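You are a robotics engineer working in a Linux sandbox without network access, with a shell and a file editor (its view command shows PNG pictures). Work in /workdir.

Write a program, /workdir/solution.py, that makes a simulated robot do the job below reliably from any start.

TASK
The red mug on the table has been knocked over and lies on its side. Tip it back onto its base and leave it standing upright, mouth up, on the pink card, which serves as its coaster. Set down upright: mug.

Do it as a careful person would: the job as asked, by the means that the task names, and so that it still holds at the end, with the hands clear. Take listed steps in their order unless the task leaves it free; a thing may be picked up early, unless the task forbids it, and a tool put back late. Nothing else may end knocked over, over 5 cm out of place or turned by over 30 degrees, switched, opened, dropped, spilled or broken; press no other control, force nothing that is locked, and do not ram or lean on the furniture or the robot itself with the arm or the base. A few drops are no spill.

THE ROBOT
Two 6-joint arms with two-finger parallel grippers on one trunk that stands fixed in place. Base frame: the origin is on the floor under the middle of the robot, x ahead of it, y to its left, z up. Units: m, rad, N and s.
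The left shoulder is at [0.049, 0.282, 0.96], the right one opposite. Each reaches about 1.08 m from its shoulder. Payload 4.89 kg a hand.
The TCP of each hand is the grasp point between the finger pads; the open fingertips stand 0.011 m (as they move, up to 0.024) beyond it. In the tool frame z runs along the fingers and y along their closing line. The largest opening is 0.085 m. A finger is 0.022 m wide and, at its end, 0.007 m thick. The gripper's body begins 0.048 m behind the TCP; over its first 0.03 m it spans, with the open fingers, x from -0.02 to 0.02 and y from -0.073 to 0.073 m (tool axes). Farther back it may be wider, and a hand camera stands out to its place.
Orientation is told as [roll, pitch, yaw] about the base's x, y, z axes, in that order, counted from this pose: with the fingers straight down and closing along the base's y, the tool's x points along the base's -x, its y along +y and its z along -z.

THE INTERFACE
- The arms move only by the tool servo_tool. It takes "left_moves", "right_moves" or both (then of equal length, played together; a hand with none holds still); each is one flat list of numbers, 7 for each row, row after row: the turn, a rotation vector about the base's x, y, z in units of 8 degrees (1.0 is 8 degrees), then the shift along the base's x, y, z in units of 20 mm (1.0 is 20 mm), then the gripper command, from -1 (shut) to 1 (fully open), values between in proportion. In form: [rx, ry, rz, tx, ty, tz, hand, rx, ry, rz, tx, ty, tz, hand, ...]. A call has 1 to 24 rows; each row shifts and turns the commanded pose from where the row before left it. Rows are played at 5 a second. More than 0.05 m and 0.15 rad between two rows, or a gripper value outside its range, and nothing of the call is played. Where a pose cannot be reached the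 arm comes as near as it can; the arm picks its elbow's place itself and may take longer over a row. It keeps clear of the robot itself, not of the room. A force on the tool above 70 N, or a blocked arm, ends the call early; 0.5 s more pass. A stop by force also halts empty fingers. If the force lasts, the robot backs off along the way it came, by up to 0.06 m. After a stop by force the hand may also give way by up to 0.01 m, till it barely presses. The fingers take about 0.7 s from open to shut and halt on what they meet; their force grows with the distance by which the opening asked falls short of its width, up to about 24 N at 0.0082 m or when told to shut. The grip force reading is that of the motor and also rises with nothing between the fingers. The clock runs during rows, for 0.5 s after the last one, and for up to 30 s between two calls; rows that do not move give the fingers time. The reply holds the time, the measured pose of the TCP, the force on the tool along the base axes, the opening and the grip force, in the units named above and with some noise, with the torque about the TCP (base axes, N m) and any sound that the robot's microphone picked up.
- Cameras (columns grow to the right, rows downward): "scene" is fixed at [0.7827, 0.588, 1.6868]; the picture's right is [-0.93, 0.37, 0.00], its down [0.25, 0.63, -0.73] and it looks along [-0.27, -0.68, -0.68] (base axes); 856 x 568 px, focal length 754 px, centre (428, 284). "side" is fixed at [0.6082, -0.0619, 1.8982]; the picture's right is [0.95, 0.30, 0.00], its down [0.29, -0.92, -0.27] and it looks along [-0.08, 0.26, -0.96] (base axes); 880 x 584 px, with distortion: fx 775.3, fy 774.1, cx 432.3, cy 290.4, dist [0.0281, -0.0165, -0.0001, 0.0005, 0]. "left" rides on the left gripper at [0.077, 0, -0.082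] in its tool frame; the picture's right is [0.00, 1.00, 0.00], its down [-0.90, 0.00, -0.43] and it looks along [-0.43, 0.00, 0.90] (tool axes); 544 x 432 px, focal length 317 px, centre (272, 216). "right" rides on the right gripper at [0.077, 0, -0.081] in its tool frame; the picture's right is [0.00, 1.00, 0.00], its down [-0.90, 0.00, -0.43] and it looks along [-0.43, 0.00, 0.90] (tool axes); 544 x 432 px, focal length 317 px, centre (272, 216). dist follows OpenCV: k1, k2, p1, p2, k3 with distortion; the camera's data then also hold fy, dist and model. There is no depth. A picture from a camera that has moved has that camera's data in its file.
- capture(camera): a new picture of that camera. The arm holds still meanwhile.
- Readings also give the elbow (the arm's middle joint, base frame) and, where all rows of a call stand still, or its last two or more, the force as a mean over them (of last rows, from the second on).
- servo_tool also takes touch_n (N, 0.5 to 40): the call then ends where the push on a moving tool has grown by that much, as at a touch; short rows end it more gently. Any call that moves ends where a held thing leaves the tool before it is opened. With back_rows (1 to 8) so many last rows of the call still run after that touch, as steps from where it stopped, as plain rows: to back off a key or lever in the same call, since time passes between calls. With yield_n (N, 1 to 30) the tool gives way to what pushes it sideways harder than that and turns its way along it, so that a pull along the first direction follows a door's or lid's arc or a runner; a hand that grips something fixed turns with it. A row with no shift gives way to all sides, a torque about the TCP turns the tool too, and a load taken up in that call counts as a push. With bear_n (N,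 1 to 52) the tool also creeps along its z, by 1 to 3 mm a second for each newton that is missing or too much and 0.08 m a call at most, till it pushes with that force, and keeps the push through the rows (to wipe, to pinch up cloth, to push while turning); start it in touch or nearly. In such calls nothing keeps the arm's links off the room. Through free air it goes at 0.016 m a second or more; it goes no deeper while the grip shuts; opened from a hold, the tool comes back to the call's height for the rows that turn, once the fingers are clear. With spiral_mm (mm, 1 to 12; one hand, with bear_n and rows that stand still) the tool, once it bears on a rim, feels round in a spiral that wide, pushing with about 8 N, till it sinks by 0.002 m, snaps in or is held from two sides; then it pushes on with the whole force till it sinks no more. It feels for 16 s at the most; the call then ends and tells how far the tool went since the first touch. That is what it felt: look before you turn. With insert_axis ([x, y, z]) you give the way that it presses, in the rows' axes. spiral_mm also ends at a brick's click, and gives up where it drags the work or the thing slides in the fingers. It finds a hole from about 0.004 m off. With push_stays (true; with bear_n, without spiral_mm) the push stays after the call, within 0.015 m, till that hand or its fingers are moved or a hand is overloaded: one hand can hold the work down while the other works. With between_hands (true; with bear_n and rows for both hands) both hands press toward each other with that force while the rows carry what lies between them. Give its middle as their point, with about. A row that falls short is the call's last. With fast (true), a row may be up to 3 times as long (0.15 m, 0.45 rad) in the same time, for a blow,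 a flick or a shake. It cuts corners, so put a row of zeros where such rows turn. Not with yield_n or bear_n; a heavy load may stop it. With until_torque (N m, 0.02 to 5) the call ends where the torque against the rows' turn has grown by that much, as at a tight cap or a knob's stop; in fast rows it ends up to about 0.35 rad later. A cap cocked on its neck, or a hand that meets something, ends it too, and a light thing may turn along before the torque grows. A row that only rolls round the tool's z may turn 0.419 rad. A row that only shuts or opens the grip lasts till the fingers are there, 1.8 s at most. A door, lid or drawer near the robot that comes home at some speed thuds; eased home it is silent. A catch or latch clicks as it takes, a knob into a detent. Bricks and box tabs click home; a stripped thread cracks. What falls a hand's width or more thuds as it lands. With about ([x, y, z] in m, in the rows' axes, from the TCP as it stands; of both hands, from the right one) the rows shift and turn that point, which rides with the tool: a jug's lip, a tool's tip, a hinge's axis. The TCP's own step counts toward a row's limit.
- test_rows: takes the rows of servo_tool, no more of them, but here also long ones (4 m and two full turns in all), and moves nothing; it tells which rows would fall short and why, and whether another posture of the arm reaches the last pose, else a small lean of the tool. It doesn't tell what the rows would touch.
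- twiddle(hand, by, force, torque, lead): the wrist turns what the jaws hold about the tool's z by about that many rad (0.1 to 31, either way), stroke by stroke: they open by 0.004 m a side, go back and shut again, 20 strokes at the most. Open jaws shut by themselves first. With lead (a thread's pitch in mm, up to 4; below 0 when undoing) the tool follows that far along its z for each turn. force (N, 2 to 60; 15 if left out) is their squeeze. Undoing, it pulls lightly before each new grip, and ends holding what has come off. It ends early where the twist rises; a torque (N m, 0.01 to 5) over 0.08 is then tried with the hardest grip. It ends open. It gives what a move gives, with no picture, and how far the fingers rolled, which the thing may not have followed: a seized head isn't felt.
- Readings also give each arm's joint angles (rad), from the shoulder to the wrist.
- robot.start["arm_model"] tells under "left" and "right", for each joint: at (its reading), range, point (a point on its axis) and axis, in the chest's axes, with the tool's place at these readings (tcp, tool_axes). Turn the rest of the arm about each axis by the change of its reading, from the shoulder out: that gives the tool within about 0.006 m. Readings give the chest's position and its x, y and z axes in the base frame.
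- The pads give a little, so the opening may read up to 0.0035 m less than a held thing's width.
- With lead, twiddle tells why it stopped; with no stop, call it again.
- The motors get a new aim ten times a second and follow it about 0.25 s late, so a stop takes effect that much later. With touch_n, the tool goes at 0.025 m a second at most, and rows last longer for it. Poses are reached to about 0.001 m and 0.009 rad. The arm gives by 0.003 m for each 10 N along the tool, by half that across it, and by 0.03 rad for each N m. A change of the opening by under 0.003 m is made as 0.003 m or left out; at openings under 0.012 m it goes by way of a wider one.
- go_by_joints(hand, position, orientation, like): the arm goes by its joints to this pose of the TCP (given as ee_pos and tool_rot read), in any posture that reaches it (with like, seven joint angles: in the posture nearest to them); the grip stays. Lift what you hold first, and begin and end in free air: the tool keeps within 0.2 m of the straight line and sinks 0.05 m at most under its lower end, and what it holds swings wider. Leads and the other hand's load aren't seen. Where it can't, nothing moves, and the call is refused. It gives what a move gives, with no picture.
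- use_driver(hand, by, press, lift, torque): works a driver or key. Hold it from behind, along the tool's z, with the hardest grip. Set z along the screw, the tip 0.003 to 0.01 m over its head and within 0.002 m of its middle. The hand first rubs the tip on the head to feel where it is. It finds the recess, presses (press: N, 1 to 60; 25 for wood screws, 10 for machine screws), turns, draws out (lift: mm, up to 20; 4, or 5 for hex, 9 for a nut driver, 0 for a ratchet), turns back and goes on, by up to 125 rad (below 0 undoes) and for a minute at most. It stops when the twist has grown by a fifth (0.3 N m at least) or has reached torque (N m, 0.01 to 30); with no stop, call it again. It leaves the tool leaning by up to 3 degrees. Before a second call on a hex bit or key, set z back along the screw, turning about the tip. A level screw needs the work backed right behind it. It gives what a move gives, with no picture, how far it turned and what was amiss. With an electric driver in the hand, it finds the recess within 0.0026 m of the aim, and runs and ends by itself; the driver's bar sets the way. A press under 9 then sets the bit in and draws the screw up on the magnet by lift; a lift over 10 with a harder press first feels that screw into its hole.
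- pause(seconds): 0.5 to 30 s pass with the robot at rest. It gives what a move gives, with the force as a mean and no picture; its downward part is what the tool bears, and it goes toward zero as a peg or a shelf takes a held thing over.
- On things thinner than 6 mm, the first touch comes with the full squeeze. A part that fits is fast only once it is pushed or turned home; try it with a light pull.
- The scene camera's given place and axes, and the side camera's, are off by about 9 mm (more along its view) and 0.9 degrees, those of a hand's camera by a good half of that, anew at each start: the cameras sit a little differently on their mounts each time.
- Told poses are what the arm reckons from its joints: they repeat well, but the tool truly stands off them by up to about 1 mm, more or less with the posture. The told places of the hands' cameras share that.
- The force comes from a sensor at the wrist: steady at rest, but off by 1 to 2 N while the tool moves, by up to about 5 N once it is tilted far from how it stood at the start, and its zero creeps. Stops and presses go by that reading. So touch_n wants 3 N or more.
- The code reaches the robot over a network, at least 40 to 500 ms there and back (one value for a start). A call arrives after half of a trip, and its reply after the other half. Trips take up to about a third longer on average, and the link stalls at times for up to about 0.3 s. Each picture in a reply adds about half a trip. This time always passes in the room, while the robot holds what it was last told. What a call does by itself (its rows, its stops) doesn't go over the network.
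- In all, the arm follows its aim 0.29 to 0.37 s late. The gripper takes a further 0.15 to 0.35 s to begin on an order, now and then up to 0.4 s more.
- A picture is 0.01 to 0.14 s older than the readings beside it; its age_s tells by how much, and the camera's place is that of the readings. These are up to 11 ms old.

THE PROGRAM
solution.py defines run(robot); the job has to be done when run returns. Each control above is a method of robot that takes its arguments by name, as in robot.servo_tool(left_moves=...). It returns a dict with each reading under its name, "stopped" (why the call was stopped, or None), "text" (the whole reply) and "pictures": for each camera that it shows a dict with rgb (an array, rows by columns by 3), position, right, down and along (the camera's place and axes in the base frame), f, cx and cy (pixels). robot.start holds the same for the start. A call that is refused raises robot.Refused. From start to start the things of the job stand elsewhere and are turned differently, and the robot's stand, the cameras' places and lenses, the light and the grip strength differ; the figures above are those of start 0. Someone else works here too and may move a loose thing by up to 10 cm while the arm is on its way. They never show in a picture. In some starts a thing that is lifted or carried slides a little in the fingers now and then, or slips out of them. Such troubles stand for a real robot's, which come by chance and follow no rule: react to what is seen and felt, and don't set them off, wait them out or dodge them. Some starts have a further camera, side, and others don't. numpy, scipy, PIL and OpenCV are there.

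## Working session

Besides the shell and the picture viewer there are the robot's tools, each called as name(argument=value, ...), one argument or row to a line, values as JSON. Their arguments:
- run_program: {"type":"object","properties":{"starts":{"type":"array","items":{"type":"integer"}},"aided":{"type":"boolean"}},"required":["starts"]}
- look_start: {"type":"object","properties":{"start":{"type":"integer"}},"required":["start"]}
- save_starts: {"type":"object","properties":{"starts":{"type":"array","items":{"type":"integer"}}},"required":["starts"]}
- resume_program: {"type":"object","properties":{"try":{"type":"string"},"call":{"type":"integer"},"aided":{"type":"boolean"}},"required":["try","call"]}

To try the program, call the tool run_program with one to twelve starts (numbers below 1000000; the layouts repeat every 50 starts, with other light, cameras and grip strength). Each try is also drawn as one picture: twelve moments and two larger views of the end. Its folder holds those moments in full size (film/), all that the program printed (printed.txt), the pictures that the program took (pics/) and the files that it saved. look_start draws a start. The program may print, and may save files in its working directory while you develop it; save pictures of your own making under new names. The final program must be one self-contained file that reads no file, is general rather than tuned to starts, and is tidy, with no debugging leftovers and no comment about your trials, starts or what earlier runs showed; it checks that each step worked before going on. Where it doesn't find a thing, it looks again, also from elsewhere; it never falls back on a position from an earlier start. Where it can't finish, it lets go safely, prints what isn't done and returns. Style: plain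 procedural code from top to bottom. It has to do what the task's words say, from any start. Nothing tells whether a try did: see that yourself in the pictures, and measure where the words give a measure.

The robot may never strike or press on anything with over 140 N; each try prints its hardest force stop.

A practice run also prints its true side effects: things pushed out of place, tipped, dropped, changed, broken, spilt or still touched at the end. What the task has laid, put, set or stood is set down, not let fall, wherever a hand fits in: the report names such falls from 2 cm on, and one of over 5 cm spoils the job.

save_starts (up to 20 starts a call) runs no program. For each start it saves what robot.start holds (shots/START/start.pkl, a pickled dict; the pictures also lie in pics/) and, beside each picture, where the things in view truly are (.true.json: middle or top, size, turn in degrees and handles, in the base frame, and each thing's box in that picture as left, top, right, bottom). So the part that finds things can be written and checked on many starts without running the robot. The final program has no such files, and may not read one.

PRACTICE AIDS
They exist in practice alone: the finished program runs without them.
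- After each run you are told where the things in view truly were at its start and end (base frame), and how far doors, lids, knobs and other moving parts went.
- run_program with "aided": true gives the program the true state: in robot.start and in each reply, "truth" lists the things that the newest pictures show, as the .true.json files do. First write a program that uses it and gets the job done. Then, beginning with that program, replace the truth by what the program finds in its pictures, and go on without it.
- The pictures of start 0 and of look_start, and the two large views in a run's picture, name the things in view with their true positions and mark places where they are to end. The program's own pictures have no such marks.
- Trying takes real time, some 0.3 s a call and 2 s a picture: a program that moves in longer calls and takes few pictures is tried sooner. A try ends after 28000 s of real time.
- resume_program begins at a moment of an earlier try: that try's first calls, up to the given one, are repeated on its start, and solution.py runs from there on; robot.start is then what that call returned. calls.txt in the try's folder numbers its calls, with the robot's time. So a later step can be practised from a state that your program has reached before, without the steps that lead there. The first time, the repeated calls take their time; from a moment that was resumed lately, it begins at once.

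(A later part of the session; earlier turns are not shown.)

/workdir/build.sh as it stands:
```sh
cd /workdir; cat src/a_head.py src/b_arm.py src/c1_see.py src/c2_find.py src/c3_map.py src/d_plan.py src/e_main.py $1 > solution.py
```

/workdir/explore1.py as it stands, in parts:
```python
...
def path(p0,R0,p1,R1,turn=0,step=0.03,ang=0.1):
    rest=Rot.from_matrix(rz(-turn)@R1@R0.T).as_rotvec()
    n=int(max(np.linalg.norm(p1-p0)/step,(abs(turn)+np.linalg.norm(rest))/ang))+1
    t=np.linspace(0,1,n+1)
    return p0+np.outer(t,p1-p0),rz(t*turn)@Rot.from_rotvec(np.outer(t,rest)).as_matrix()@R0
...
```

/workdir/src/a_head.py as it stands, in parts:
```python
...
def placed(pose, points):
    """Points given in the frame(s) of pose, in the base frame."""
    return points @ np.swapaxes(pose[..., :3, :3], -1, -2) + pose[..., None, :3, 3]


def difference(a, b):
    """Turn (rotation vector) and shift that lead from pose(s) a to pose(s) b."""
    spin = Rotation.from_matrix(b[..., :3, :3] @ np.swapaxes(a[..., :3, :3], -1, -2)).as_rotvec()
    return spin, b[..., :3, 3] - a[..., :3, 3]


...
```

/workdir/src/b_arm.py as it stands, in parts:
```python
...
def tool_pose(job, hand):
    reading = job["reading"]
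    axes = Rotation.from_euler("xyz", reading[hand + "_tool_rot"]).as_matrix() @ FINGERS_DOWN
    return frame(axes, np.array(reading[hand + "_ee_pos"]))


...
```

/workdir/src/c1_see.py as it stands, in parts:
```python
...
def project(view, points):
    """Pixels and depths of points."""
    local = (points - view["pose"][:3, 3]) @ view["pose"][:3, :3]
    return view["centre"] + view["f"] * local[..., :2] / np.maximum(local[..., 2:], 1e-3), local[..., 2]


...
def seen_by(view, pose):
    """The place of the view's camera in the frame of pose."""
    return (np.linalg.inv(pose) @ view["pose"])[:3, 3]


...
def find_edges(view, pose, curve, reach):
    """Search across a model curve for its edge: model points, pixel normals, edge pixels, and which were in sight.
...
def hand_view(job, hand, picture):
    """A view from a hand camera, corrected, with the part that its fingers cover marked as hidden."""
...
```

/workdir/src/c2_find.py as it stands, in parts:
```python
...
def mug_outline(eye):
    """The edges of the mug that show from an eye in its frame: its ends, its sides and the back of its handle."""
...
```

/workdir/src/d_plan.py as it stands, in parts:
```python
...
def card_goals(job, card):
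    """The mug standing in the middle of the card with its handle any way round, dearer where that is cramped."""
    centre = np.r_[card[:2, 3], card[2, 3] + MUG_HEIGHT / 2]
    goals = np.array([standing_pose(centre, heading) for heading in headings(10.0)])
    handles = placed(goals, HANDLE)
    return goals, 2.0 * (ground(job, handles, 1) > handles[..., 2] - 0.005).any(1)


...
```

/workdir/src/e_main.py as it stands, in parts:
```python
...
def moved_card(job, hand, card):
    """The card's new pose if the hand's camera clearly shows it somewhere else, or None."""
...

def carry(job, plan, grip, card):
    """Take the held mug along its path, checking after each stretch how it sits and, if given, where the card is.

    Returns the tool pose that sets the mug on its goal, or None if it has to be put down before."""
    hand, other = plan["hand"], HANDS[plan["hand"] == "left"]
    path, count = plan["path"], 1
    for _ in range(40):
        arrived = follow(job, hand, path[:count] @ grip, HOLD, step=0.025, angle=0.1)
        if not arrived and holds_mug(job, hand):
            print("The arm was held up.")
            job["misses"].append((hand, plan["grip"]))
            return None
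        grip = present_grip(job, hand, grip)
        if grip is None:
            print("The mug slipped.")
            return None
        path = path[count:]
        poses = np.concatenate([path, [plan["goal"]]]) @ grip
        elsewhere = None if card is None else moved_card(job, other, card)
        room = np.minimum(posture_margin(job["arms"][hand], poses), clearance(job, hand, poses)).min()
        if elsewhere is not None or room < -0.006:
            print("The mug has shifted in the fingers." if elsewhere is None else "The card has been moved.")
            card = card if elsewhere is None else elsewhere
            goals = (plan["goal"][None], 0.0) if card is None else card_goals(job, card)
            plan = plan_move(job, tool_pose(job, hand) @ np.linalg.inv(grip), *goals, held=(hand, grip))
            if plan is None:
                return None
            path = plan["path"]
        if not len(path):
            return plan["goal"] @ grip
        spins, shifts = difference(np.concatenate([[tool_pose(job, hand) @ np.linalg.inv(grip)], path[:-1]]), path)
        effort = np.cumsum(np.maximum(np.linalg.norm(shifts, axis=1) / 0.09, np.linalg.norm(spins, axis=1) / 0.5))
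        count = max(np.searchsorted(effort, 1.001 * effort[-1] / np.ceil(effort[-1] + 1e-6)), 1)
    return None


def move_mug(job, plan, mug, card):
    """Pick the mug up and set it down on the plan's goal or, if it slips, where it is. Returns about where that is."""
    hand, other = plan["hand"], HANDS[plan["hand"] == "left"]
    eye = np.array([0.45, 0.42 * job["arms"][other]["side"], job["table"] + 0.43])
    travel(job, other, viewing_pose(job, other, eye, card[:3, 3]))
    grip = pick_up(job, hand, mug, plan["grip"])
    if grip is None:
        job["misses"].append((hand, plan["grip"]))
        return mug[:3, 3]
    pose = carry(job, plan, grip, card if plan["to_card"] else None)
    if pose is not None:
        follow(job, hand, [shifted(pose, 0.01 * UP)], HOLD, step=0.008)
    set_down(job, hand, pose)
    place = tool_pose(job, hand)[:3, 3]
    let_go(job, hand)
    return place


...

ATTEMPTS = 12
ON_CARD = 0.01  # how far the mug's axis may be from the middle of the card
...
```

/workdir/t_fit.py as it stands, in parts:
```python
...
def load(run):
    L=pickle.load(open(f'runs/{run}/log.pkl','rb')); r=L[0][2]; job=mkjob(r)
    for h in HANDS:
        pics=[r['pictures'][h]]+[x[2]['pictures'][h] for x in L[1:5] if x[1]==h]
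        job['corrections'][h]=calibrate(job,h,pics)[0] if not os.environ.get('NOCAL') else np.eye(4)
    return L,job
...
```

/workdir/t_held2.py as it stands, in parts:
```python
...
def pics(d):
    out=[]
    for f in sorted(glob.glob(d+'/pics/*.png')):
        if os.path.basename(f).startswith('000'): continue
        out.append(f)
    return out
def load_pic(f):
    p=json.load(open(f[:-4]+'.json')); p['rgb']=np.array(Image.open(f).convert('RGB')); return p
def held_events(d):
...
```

run_program(
  starts=[17,18,19,52,53,65,66,67,68,102,104,119],
  aided=true,
)

```text
start 17: the program ran to its end; ended at 96 s after 77 calls; force stops 0; side effects: none; picture: runs/014_start17/film.png
truly, at the start (base frame, m): mug middle [0.819, -0.016, 0.851], turned -73.0 degrees; job card top [0.588, 0.195, 0.822], turned 13.0 degrees; pronged insert middle [0.651, -0.085, 0.856], slid to 0.0 (shut 0.0, open 0.009); leg block middle [0.651, -0.085, 0.835], turned 135.0 degrees
truly, at the end (base frame, m): mug middle [0.575, 0.207, 0.87], turned 139.0 degrees; job card top [0.588, 0.195, 0.822], turned 13.0 degrees; pronged insert middle [0.651, -0.085, 0.856], slid to 0.0 (shut 0.0, open 0.009); leg block middle [0.651, -0.085, 0.835], turned 135.0 degrees; job card middle [0.588, 0.195, 0.821], turned -162.0 degrees
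truly, parts that move: pronged insert slides from 0 (shut) to 9 (open) mm: 0 at the start, 0 to 0 on the way, 0 at the end; third standing dowel slides from 0 (shut) to 12 (open) mm: 0 at the start, 0 to 0 on the way, 0 at the end; second standing dowel slides from 0 (shut) to 12 (open) mm: 0 at the start, 0 to 0 on the way, 0 at the end; second rail bolt slides from 0 (shut) to 6 (open) mm: 0 at the start, 0 to 0 on the way, 0 at the end; fourth bottom nail slides from 0 (shut) to 12 (open) mm: 0 at the start, 0 to 0 on the way, 0 at the end
Done: the mug stands upright on the card, 1 mm from its middle.

start 18: the program ran to its end; ended at 267 s after 194 calls; force stops 0; side effects: none; picture: runs/014_start18/film.png
truly, at the start (base frame, m): mug middle [0.783, 0.019, 0.851], turned -73.0 degrees; job card top [0.532, 0.125, 0.822], turned -65.0 degrees
truly, at the end (base frame, m): mug middle [0.515, 0.126, 0.87], turned 169.0 degrees; job card top [0.532, 0.125, 0.822], turned -65.0 degrees; pronged insert middle [0.615, -0.05, 0.856], slid to 0.0 (shut 0.0, open 0.009); leg block middle [0.615, -0.05, 0.835], turned 135.0 degrees; job card middle [0.532, 0.125, 0.821], turned 120.0 degrees
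truly, parts that move: pronged insert slides from 0 (shut) to 9 (open) mm: 0 at the start, 0 to 0 on the way, 0 at the end; third standing dowel slides from 0 (shut) to 12 (open) mm: 0 at the start, 0 to 0 on the way, 0 at the end
The mug slipped.
The mug slipped.
The mug slipped.
The mug slipped.
Done: the mug stands upright on the card, 3 mm from its middle.

start 19: the program ran to its end; ended at 88 s after 89 calls; force stops 0; side effects: none; picture: runs/014_start19/film.png
truly, at the start (base frame, m): mug middle [0.819, 0.055, 0.851], turned -73.0 degrees; job card top [0.525, -0.078, 0.822], turned 141.0 degrees; glue bottle middle [0.767, -0.293, 0.907], turned -145.0 degrees
truly, at the end (base frame, m): mug middle [0.508, -0.083, 0.87], turned -171.0 degrees; job card top [0.525, -0.078, 0.822], turned 141.0 degrees; pronged insert middle [0.651, -0.014, 0.856], slid to 0.0 (shut 0.0, open 0.009); job card middle [0.525, -0.078, 0.821], turned -34.0 degrees; leg block middle [0.651, -0.014, 0.835], turned 135.0 degrees; glue bottle middle [0.767, -0.293, 0.907], turned -145.0 degrees
truly, parts that move: pronged insert slides from 0 (shut) to 9 (open) mm: 0 at the start, 0 to 0 on the way, 0 at the end; third standing dowel slides from 0 (shut) to 12 (open) mm: 0 at the start, 0 to 0 on the way, 0 at the end; second rail bolt slides from 0 (shut) to 6 (open) mm: 0 at the start, 0 to 0 on the way, 0 at the end
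Done: the mug stands upright on the card, 3 mm from its middle.

start 52: the program ran to its end; ended at 98 s after 77 calls; force stops 0; side effects: none; picture: runs/014_start52/film.png
truly, at the start (base frame, m): mug middle [0.748, 0.055, 0.851], turned -73.0 degrees; job card top [0.331, 0.064, 0.822], turned -15.0 degrees; pronged insert middle [0.58, -0.014, 0.856], slid to 0.0 (shut 0.0, open 0.009); leg block middle [0.58, -0.014, 0.835], turned 135.0 degrees
truly, at the end (base frame, m): mug middle [0.345, 0.075, 0.87], turned 40.0 degrees; job card top [0.331, 0.064, 0.822], turned -15.0 degrees; job card middle [0.331, 0.064, 0.821], turned 170.0 degrees; pronged insert middle [0.58, -0.014, 0.856], slid to 0.0 (shut 0.0, open 0.009); leg block middle [0.58, -0.014, 0.835], turned 135.0 degrees
truly, parts that move: pronged insert slides from 0 (shut) to 9 (open) mm: 0 at the start, 0 to 0 on the way, 0 at the end; third standing dowel slides from 0 (shut) to 12 (open) mm: 0 at the start, 0 to 0 on the way, 0 at the end; second standing dowel slides from 0 (shut) to 12 (open) mm: 0 at the start, 0 to 0 on the way, 0 at the end
Done: the mug stands upright on the card, 0 mm from its middle.

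start 53: the program ran to its end; ended at 87 s after 80 calls; force stops 0; side effects: none; picture: runs/014_start53/film.png
truly, at the start (base frame, m): mug middle [0.783, 0.019, 0.851], turned -73.0 degrees; job card top [0.448, 0.143, 0.822], turned -88.0 degrees; pronged insert middle [0.615, -0.05, 0.856], slid to 0.0 (shut 0.0, open 0.009)
truly, at the end (base frame, m): mug middle [0.438, 0.159, 0.87], turned 109.0 degrees; job card top [0.448, 0.143, 0.822], turned -88.0 degrees; job card middle [0.448, 0.143, 0.821], turned 97.0 degrees; pronged insert middle [0.615, -0.05, 0.856], slid to 0.0 (shut 0.0, open 0.009); leg block middle [0.615, -0.05, 0.835], turned 135.0 degrees
truly, parts that move: pronged insert slides from 0 (shut) to 9 (open) mm: 0 at the start, 0 to 0 on the way, 0 at the end; third standing dowel slides from 0 (shut) to 12 (open) mm: 0 at the start, 0 to 0 on the way, 0 at the end; second standing dowel slides from 0 (shut) to 12 (open) mm: 0 at the start, 0 to 0 on the way, 0 at the end; second rail bolt slides from 0 (shut) to 6 (open) mm: 0 at the start, 0 to 0 on the way, 0 at the end
Done: the mug stands upright on the card, 4 mm from its middle.

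start 65: the program ran to its end; ended at 148 s after 105 calls; force stops 0; side effects: none; picture: runs/014_start65/film.png
truly, at the start (base frame, m): mug middle [0.783, -0.051, 0.851], turned -73.0 degrees; job card top [0.465, 0.028, 0.822], turned 162.0 degrees; job card middle [0.465, 0.028, 0.821], turned -13.0 degrees
truly, at the end (base frame, m): mug middle [0.475, 0.041, 0.87], turned 50.0 degrees; job card top [0.465, 0.028, 0.822], turned 162.0 degrees; pronged insert middle [0.615, -0.12, 0.856], slid to 0.0 (shut 0.0, open 0.009); job card middle [0.465, 0.028, 0.821], turned -13.0 degrees; leg block middle [0.615, -0.12, 0.835], turned 135.0 degrees
truly, parts that move: pronged insert slides from 0 (shut) to 9 (open) mm: 0 at the start, 0 to 0 on the way, 0 at the end; third standing dowel slides from 0 (shut) to 12 (open) mm: 0 at the start, 0 to 0 on the way, 0 at the end; second standing dowel slides from 0 (shut) to 12 (open) mm: 0 at the start, 0 to 0 on the way, 0 at the end; second rail bolt slides from 0 (shut) to 6 (open) mm: 0 at the start, 0 to 0 on the way, 0 at the end
The mug slipped.
Done: the mug stands upright on the card, 1 mm from its middle.

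start 66: the program ran to its end; ended at 88 s after 74 calls; force stops 0; side effects: none; picture: runs/014_start66/film.png
truly, at the start (base frame, m): mug middle [0.748, 0.055, 0.851], turned -73.0 degrees; job card top [0.481, 0.089, 0.822], turned 102.0 degrees
truly, at the end (base frame, m): mug middle [0.468, 0.103, 0.87], turned 130.0 degrees; job card top [0.481, 0.089, 0.822], turned 102.0 degrees; pronged insert middle [0.58, -0.014, 0.856], slid to 0.0 (shut 0.0, open 0.009); leg block middle [0.58, -0.014, 0.835], turned 135.0 degrees; job card middle [0.481, 0.089, 0.821], turned -73.0 degrees; glue bottle middle [0.696, -0.293, 0.907], turned -145.0 degrees
truly, parts that move: pronged insert slides from 0 (shut) to 9 (open) mm: 0 at the start, 0 to 0 on the way, 0 at the end; third standing dowel slides from 0 (shut) to 12 (open) mm: 0 at the start, 0 to 0 on the way, 0 at the end; second standing dowel slides from 0 (shut) to 12 (open) mm: 0 at the start, 0 to 0 on the way, 0 at the end; second rail bolt slides from 0 (shut) to 6 (open) mm: 0 at the start, 0 to 0 on the way, 0 at the end
Done: the mug stands upright on the card, 2 mm from its middle.

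start 67: the program ran to its end; ended at 102 s after 77 calls; force stops 0; side effects: none; picture: runs/014_start67/film.png
truly, at the start (base frame, m): mug middle [0.819, -0.016, 0.851], turned -73.0 degrees; job card top [0.588, 0.195, 0.822], turned 13.0 degrees
truly, at the end (base frame, m): mug middle [0.573, 0.206, 0.87], turned 140.0 degrees; job card top [0.588, 0.195, 0.822], turned 13.0 degrees; pronged insert middle [0.651, -0.085, 0.856], slid to 0.0 (shut 0.0, open 0.009); leg block middle [0.651, -0.085, 0.835], turned 135.0 degrees; job card middle [0.588, 0.195, 0.821], turned -162.0 degrees
truly, parts that move: pronged insert slides from 0 (shut) to 9 (open) mm: 0 at the start, 0 to 0 on the way, 0 at the end; third standing dowel slides from 0 (shut) to 12 (open) mm: 0 at the start, 0 to 0 on the way, 0 at the end; second rail bolt slides from 0 (shut) to 6 (open) mm: 0 at the start, 0 to 0 on the way, 0 at the end
Done: the mug stands upright on the card, 2 mm from its middle.

start 68: the program ran to its end; ended at 116 s after 96 calls; force stops 0; side effects: none; picture: runs/014_start68/film.png
truly, at the start (base frame, m): mug middle [0.783, 0.019, 0.851], turned -73.0 degrees; job card top [0.532, 0.125, 0.822], turned -65.0 degrees; job card middle [0.532, 0.125, 0.821], turned 120.0 degrees
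truly, at the end (base frame, m): mug middle [0.522, 0.143, 0.87], turned 99.0 degrees; job card top [0.526, 0.127, 0.822], turned -60.0 degrees; pronged insert middle [0.615, -0.05, 0.856], slid to 0.0 (shut 0.0, open 0.009); leg block middle [0.615, -0.05, 0.835], turned 135.0 degrees; job card middle [0.526, 0.127, 0.821], turned 125.0 degrees
truly, parts that move: pronged insert slides from 0 (shut) to 9 (open) mm: 0 at the start, 0 to 0 on the way, 0 at the end; third standing dowel slides from 0 (shut) to 12 (open) mm: 0 at the start, 0 to 0 on the way, 0 at the end; second standing dowel slides from 0 (shut) to 12 (open) mm: 0 at the start, 0 to 0 on the way, 0 at the end; second rail bolt slides from 0 (shut) to 6 (open) mm: 0 at the start, 0 to 0 on the way, 0 at the end
The mug slipped.
Done: the mug stands upright on the card, 2 mm from its middle.

start 102: the program ran to its end; ended at 92 s after 80 calls; force stops 0; side effects: none; picture: runs/014_start102/film.png
truly, at the start (base frame, m): mug middle [0.748, 0.055, 0.851], turned -73.0 degrees; job card top [0.331, 0.064, 0.822], turned -15.0 degrees; pronged insert middle [0.58, -0.014, 0.856], slid to 0.0 (shut 0.0, open 0.009); leg block middle [0.58, -0.014, 0.835], turned 135.0 degrees; glue bottle middle [0.696, -0.293, 0.907], turned -145.0 degrees
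truly, at the end (base frame, m): mug middle [0.314, 0.073, 0.87], turned 139.0 degrees; job card top [0.331, 0.064, 0.822], turned -15.0 degrees; job card middle [0.331, 0.064, 0.821], turned 170.0 degrees; pronged insert middle [0.58, -0.014, 0.856], slid to 0.0 (shut 0.0, open 0.009); leg block middle [0.58, -0.014, 0.835], turned 135.0 degrees
truly, parts that move: pronged insert slides from 0 (shut) to 9 (open) mm: 0 at the start, 0 to 0 on the way, 0 at the end; third standing dowel slides from 0 (shut) to 12 (open) mm: 0 at the start, 0 to 0 on the way, 0 at the end; second standing dowel slides from 0 (shut) to 12 (open) mm: 0 at the start, 0 to 0 on the way, 0 at the end
Done: the mug stands upright on the card, 3 mm from its middle.

start 104: the program ran to its end; ended at 89 s after 80 calls; force stops 0; side effects: none; picture: runs/014_start104/film.png
truly, at the start (base frame, m): mug middle [0.748, 0.055, 0.851], turned -73.0 degrees; job card top [0.39, 0.018, 0.822], turned 76.0 degrees; pronged insert middle [0.58, -0.014, 0.856], slid to 0.0 (shut 0.0, open 0.009); leg block middle [0.58, -0.014, 0.835], turned 135.0 degrees; job card middle [0.39, 0.018, 0.821], turned -99.0 degrees; glue bottle middle [0.696, -0.293, 0.907], turned -145.0 degrees
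truly, at the end (base frame, m): mug middle [0.368, 0.022, 0.87], turned 160.0 degrees; job card top [0.39, 0.018, 0.822], turned 76.0 degrees; job card middle [0.39, 0.018, 0.821], turned -99.0 degrees; pronged insert middle [0.58, -0.014, 0.856], slid to 0.0 (shut 0.0, open 0.009); leg block middle [0.58, -0.014, 0.835], turned 135.0 degrees; glue bottle middle [0.696, -0.293, 0.907], turned -145.0 degrees
truly, parts that move: pronged insert slides from 0 (shut) to 9 (open) mm: 0 at the start, 0 to 0 on the way, 0 at the end; third standing dowel slides from 0 (shut) to 12 (open) mm: 0 at the start, 0 to 0 on the way, 0 at the end; second standing dowel slides from 0 (shut) to 12 (open) mm: 0 at the start, 0 to 0 on the way, 0 at the end; second rail bolt slides from 0 (shut) to 6 (open) mm: 0 at the start, 0 to 0 on the way, 0 at the end
Done: the mug stands upright on the card, 5 mm from its middle.

start 119: the program ran to its end; ended at 108 s after 89 calls; force stops 0; side effects: none; picture: runs/014_start119/film.png
truly, at the start (base frame, m): mug middle [0.819, 0.055, 0.851], turned -73.0 degrees; job card top [0.525, -0.078, 0.822], turned 141.0 degrees; pronged insert middle [0.651, -0.014, 0.856], slid to 0.0 (shut 0.0, open 0.009); glue bottle middle [0.767, -0.293, 0.907], turned -145.0 degrees; job card middle [0.525, -0.078, 0.821], turned -34.0 degrees; leg block middle [0.651, -0.014, 0.835], turned 135.0 degrees
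truly, at the end (base frame, m): mug middle [0.506, -0.085, 0.87], turned -171.0 degrees; job card top [0.525, -0.078, 0.822], turned 141.0 degrees; pronged insert middle [0.651, -0.014, 0.856], slid to 0.0 (shut 0.0, open 0.009); job card middle [0.525, -0.078, 0.821], turned -34.0 degrees; leg block middle [0.651, -0.014, 0.835], turned 135.0 degrees; glue bottle middle [0.767, -0.293, 0.907], turned -145.0 degrees
truly, parts that move: pronged insert slides from 0 (shut) to 9 (open) mm: 0 at the start, 0 to 0 on the way, 0 at the end; third standing dowel slides from 0 (shut) to 12 (open) mm: 0 at the start, 0 to 0 on the way, 0 at the end; second standing dowel slides from 0 (shut) to 12 (open) mm: 0 at the start, 0 to 0 on the way, 0 at the end; second rail bolt slides from 0 (shut) to 6 (open) mm: 0 at the start, 0 to 0 on the way, 0 at the end
Done: the mug stands upright on the card, 5 mm from its middle.
```

```bash
cd /workdir && python ev2.py 014_start18 014_start65 014_start68; python - <<'EOF'
import glob,pickle,numpy as np
A={}
for d in sorted(glob.glob('/workdir/runs/014*')):
    E=pickle.load(open(d+'/events.pkl','rb'))
    for n,e in enumerate(E):
        if e[0]=='find' and e[2] is not None:
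            sh=[x[3] for x in E[max(n-8,0):n] if x[0]=='refine' and x[4] is e[2] or (x[0]=='refine' and np.allclose(x[4],e[2]))]
            A.setdefault((e[1],round(e[2][2,2])),[]).append(sh[-1])
        if e[0]=='refine' and e[2]==1: A.setdefault(('one',e[1]),[]).append(e[3])
for k,v in A.items(): print(k,len(v),np.round(np.sort(v)[:6],2),'median %.2f'%np.median(v))
EOF
```

```text
014_start18  [0.78 0.03 up0] |Pl (t91: sh 1.5 ax 4.4 sl 12). None@29 touch z0.8887 [0.77 0.05 up0] |Pl (t90: sh -1.4 ax 2.2 sl 13). None@62 touch z0.8841 [0.76 0.06 up0] |Pl (t91: sh -1.5 ax 1.8 sl 13). None@93 touch z0.8847 [0.73 0.08 up0] |Pl (t90: sh -1.2 ax 0.8 sl 14) (t87: sh 15.1 ax -1.4 sl 15) touch z0.8768 [0.73 0.09 up0] |Pl (t90: sh -0.7 ax 1.8 sl 13)......... touch z0.8738 [0.53 0.12 up1]
014_start65  [0.78 -0.04 up0] |Pl (t90: sh -0.3 ax 5.0 sl 13) (t85: sh 10.7 ax 3.8 sl 17) touch z0.8746 [0.79 -0.04 up0] |Pl (t90: sh -1.6 ax 4.9 sl 13)... (t82: sh 0.1 ax 4.7 sl 17).. (t33: sh 1.4 ax 5.7 sl 22)... touch z0.8782 touch z0.8779 [0.46 0.03 up1]
014_start68  [0.78 0.03 up0] |Pl (t90: sh -0.0 ax 5.2 sl 13)...... None@44 touch z0.9038 [0.59 0.10 up1] |Pr (t3: sh 2.7 ax 5.4 sl 20).. touch z0.8788 [0.53 0.12 up1]
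('mug', 0) 17 [0.88 0.88 0.89 0.9  0.9  0.9 ] median 0.91
('card', 1) 30 [0.91 0.95 0.95 0.96 0.96 0.96] median 0.97
('one', 'mug_outline') 18 [0.46 0.66 0.67 0.68 0.68 0.68] median 0.71
('one', 'card_outline') 139 [0.   0.   0.27 0.38 0.4  0.4 ] median 0.99
('mug', 1) 13 [0.63 0.68 0.74 0.74 0.74 0.75] median 0.76
```

```bash
cd /workdir && python ev.py 014_start18 22 33 | cut -c1-150; python ev.py 014_start68 38 50 | cut -c1-150; cat > t_held8.py <<'EOF'
from t_held2 import *
ims=[]
for a in sys.argv[1:]:
    d,ks=a.split(':'); H=list(held_events('runs/'+d))
    for k in ks.split(','): ims.append(cv2.resize(load_pic(H[int(k)][2])['rgb'],None,fx=0.7,fy=0.7,interpolation=cv2.INTER_AREA))
while len(ims)%4: ims.append(ims[0]*0)
Image.fromarray(np.vstack([np.hstack(ims[k:k+4]) for k in range(0,len(ims),4)])).save('view/m.png')
EOF
python t_held8.py 014_start18:1,2,5,8,10 014_start65:1 014_start68:6,7
```

```text
22 37.2 l [0.784 0.036 0.862] F [-1.2  0.4  1.7] T [ 0.02 -0.2   0.07] w 0.0853 g 0.1 {'touch_n': 5}  
23 39.3 l [0.784 0.036 0.861] F [-2.2  2.3  3.4] T [ 0.01 -0.19  0.07] w 0.0763 g 22.8   
   held: tcp in mug [-1.1 -1.1  4.4] slant 12.4 mug [0.78  0.034 0.86 ] tilt 90.8
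25 40.4 l [0.783 0.036 0.88 ] F [-2.  -0.3 -3.4] T [ 0.05 -0.28  0.06] w 0.0763 g 22.5   
   held: tcp in mug [-0.9 -0.8  4.4] slant 12.0 mug [0.779 0.035 0.878] tilt 88.9
28 42.9 l [0.762 0.044 0.889] F [-1.1  0.6  1.6] T [-0.03 -0.14  0.04] w 0.0719 g 17.2   
   held None
30 44.4 l [0.762 0.044 0.889] F [-0.7  0.1 -1.6] T [-0.03 -0.14  0.03] w 0.0719 g 22.3 {'touch_n': 4} ose now lies on the row's line, as far along as 
31 46.1 l [0.762 0.044 0.889] F [-1.2  0.3 -0.2] T [-0.04 -0.14  0.06] w 0.0853 g 0.1   
32 48.7 l [0.761 0.053 0.968] F [-1.3  1.  -0.2] T [-0.15 -0.15  0.07] w 0.0853 g 0.0   
33 52.1 l [0.751 0.152 1.086] F [-1.2  0.9  0. ] T [-0.1  -0.15  0.09] w 0.0853 g 0.1   
   held: tcp in mug [-0.2 -0.1  5.1] slant 13.3 mug [0.698 0.064 0.905] tilt 84.1
40 51.1 l [0.665 0.079 0.908] F [-2.1 -0.6 -1.9] T [ 0.18 -0.31 -0.01] w 0.0765 g 39.4   
   held: tcp in mug [-0.2 -0.2  5.2] slant 13.5 mug [0.667 0.075 0.906] tilt 71.0
43 53.3 l [0.634 0.089 0.904] F [-2.5 -1.1 -0.7] T [ 0.17 -0.55 -0.04] w 0.0789 g 39.2   
   held None
45 54.6 l [0.634 0.089 0.904] F [-2.6 -0.6 -1. ] T [ 0.11 -0.53 -0.01] w 0.0789 g 38.8 {'touch_n': 4} ose now lies on the row's line, as far along as 
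46 56.4 l [0.634 0.089 0.904] F [-2.3 -0.7  1.6] T [ 0.15 -0.41 -0.03] w 0.0852 g 0.1   
47 58.9 l [0.657 0.111 0.978] F [-2.8 -0.8  1.1] T [ 0.17 -0.42 -0.06] w 0.0852 g 0.1   
48 61.8 l [0.587 0.297 1.153] F [ 0.8 -1.5  0.9] T [ 0.25  0.06 -0.04] w 0.0852 g 0.0   
50 63.4 l [0.587 0.236 1.154] F [ 0.8 -0.9  1. ] T [ 0.15  0.07 -0.05] w 0.0852 g 0.0   
```

View /workdir/view/m.png

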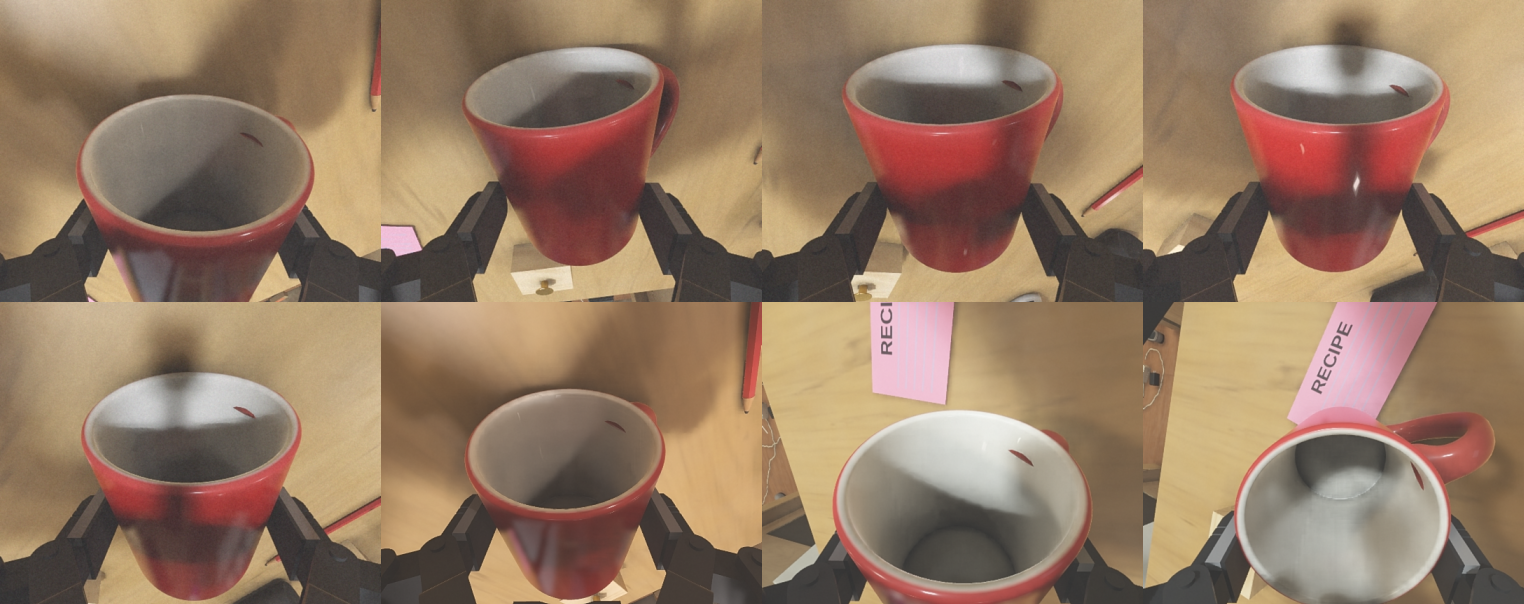

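```bash
cd /workdir && python - <<'EOF'
def sub(f,a,b):
    f='src/'+f; s=open(f).read(); assert s.count(a)==1,(f,a,s.count(a)); open(f,'w').write(s.replace(a,b))
f='e_main.py'
sub(f,'''        spins, shifts = difference(np.concatenate([[tool_pose(job, hand) @ np.linalg.inv(grip)], path[:-1]]), path)
        effort = np.cumsum(np.maximum(np.linalg.norm(shifts, axis=1) / 0.09, np.linalg.norm(spins, axis=1) / 0.5))
        count = max(np.searchsorted(effort, 1.001 * effort[-1] / np.ceil(effort[-1] + 1e-6)), 1)
    return None
''','''        count = next_stretch(tool_pose(job, hand) @ np.linalg.inv(grip), path, card)
    return None
''')
sub(f,'''def carry(job, plan, grip, card):
    """Take the held mug along its path, checking after each stretch how it sits and, if given, where the card is.
''','''def next_stretch(mug, path, card):
    """How many poses of the path to go before the next check; few over the card, which a sagging mug would drag."""
    spins, shifts = difference(np.concatenate([[mug], path[:-1]]), path)
    length = np.where(np.linalg.norm((path - card)[:, :2, 3], axis=1) < 0.1, 0.035, 0.09)
    effort = np.cumsum(np.maximum(np.linalg.norm(shifts, axis=1) / length, np.linalg.norm(spins, axis=1) / 0.5))
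    return max(np.searchsorted(effort, 1.001 * effort[-1] / np.ceil(effort[-1] + 1e-6)), 1)


def carry(job, plan, grip, card):
    """Take the held mug along its path, checking after each stretch how it sits and where the card is.
''')
sub(f,'''    path, count = plan["path"], 1
''','''    path, count, to_card = plan["path"], 1, plan["to_card"]
''')
sub(f,"elsewhere = None if card is None else moved_card(job, other, card)","elsewhere = moved_card(job, other, card) if to_card else None")
sub(f,'''goals = (plan["goal"][None], 0.0) if card is None else card_goals(job, card)''','''goals = card_goals(job, card) if to_card else (plan["goal"][None], 0.0)''')
sub(f,'''card if plan["to_card"] else None)''','card)')
sub(f,"ATTEMPTS = 12","ATTEMPTS = 16")
EOF
bash build.sh src/dev_log.py; cat > t_weak.py <<'EOF'
from t_held2 import *
def refines(d):
    E=pickle.load(open(d+'/events.pkl','rb')); P=pics(d); n=-1; caps=[]
    job=[e for e in E if e[0]=='map'][0][1]
    for k,e in enumerate(E):
        if e[0]=='capture': n+=1; caps.append((e[1]['camera'],P[n],reading))
        if e[0]=='servo_tool': reading=e[3]
        if e[0]=='refine' and e[1]=='mug_outline':
            if e[2]==2 and not any(x[0]=='find' and x[2] is not None and np.allclose(x[2],e[4]) for x in E[k:k+9]): continue
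            yield e[3],e[4],job,([caps[-3],caps[-1]] if e[2]==2 else [caps[-1]]),d
def draw(job,cap,pose):
    hand,f,reading=cap; p=load_pic(f); view=S.hand_view(dict(job,reading=reading),hand,p)
    c=S.project(view,pose[:3,3])[0]; r=int(0.085*view['f']/np.linalg.norm(pose[:3,3]-view['pose'][:3,3])); K=400/(2*r)
    M=np.array([[K,0,200-K*c[0]],[0,K,200-K*c[1]]]); im=cv2.warpAffine(p['rgb'],M,(400,400),flags=cv2.INTER_CUBIC)
    for cur in S.mug_outline(S.seen_by(view,pose)):
        for q in S.project(view,S.placed(pose,cur[0]))[0]: cv2.circle(im,tuple(map(int,(q-c)*K+200)),1,(0,255,255),-1)
        for q in S.find_edges(view,pose,cur,0.002)[2]: cv2.circle(im,tuple(map(int,(q-c)*K+200)),1,(0,0,255),-1)
    return im
if __name__=='__main__':
    R=[r for d in sorted(glob.glob('runs/014*')) for r in refines(d)]
    two=sorted([r for r in R if len(r[3])==2],key=lambda r:r[0])[:3]; one=sorted([r for r in R if len(r[3])==1],key=lambda r:r[0])[:2]
    ims=[]
    for sh,pose,job,caps,d in two+one:
        print(d,round(sh,2),pose[:3,3].round(3)); ims+=[draw(job,c,pose) for c in caps]
    Image.fromarray(np.vstack([np.hstack(ims[:4]),np.hstack(ims[4:])])).save('view/m.png')
EOF
python t_weak.py
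```

```text
runs/014_start68 0.63 [0.587 0.099 0.872]
runs/014_start52 0.68 [0.332 0.062 0.87 ]
runs/014_start119 0.74 [ 0.523 -0.085  0.872]
runs/014_start68 0.46 [0.588 0.1   0.872]
runs/014_start18 0.66 [0.781 0.035 0.862]
```

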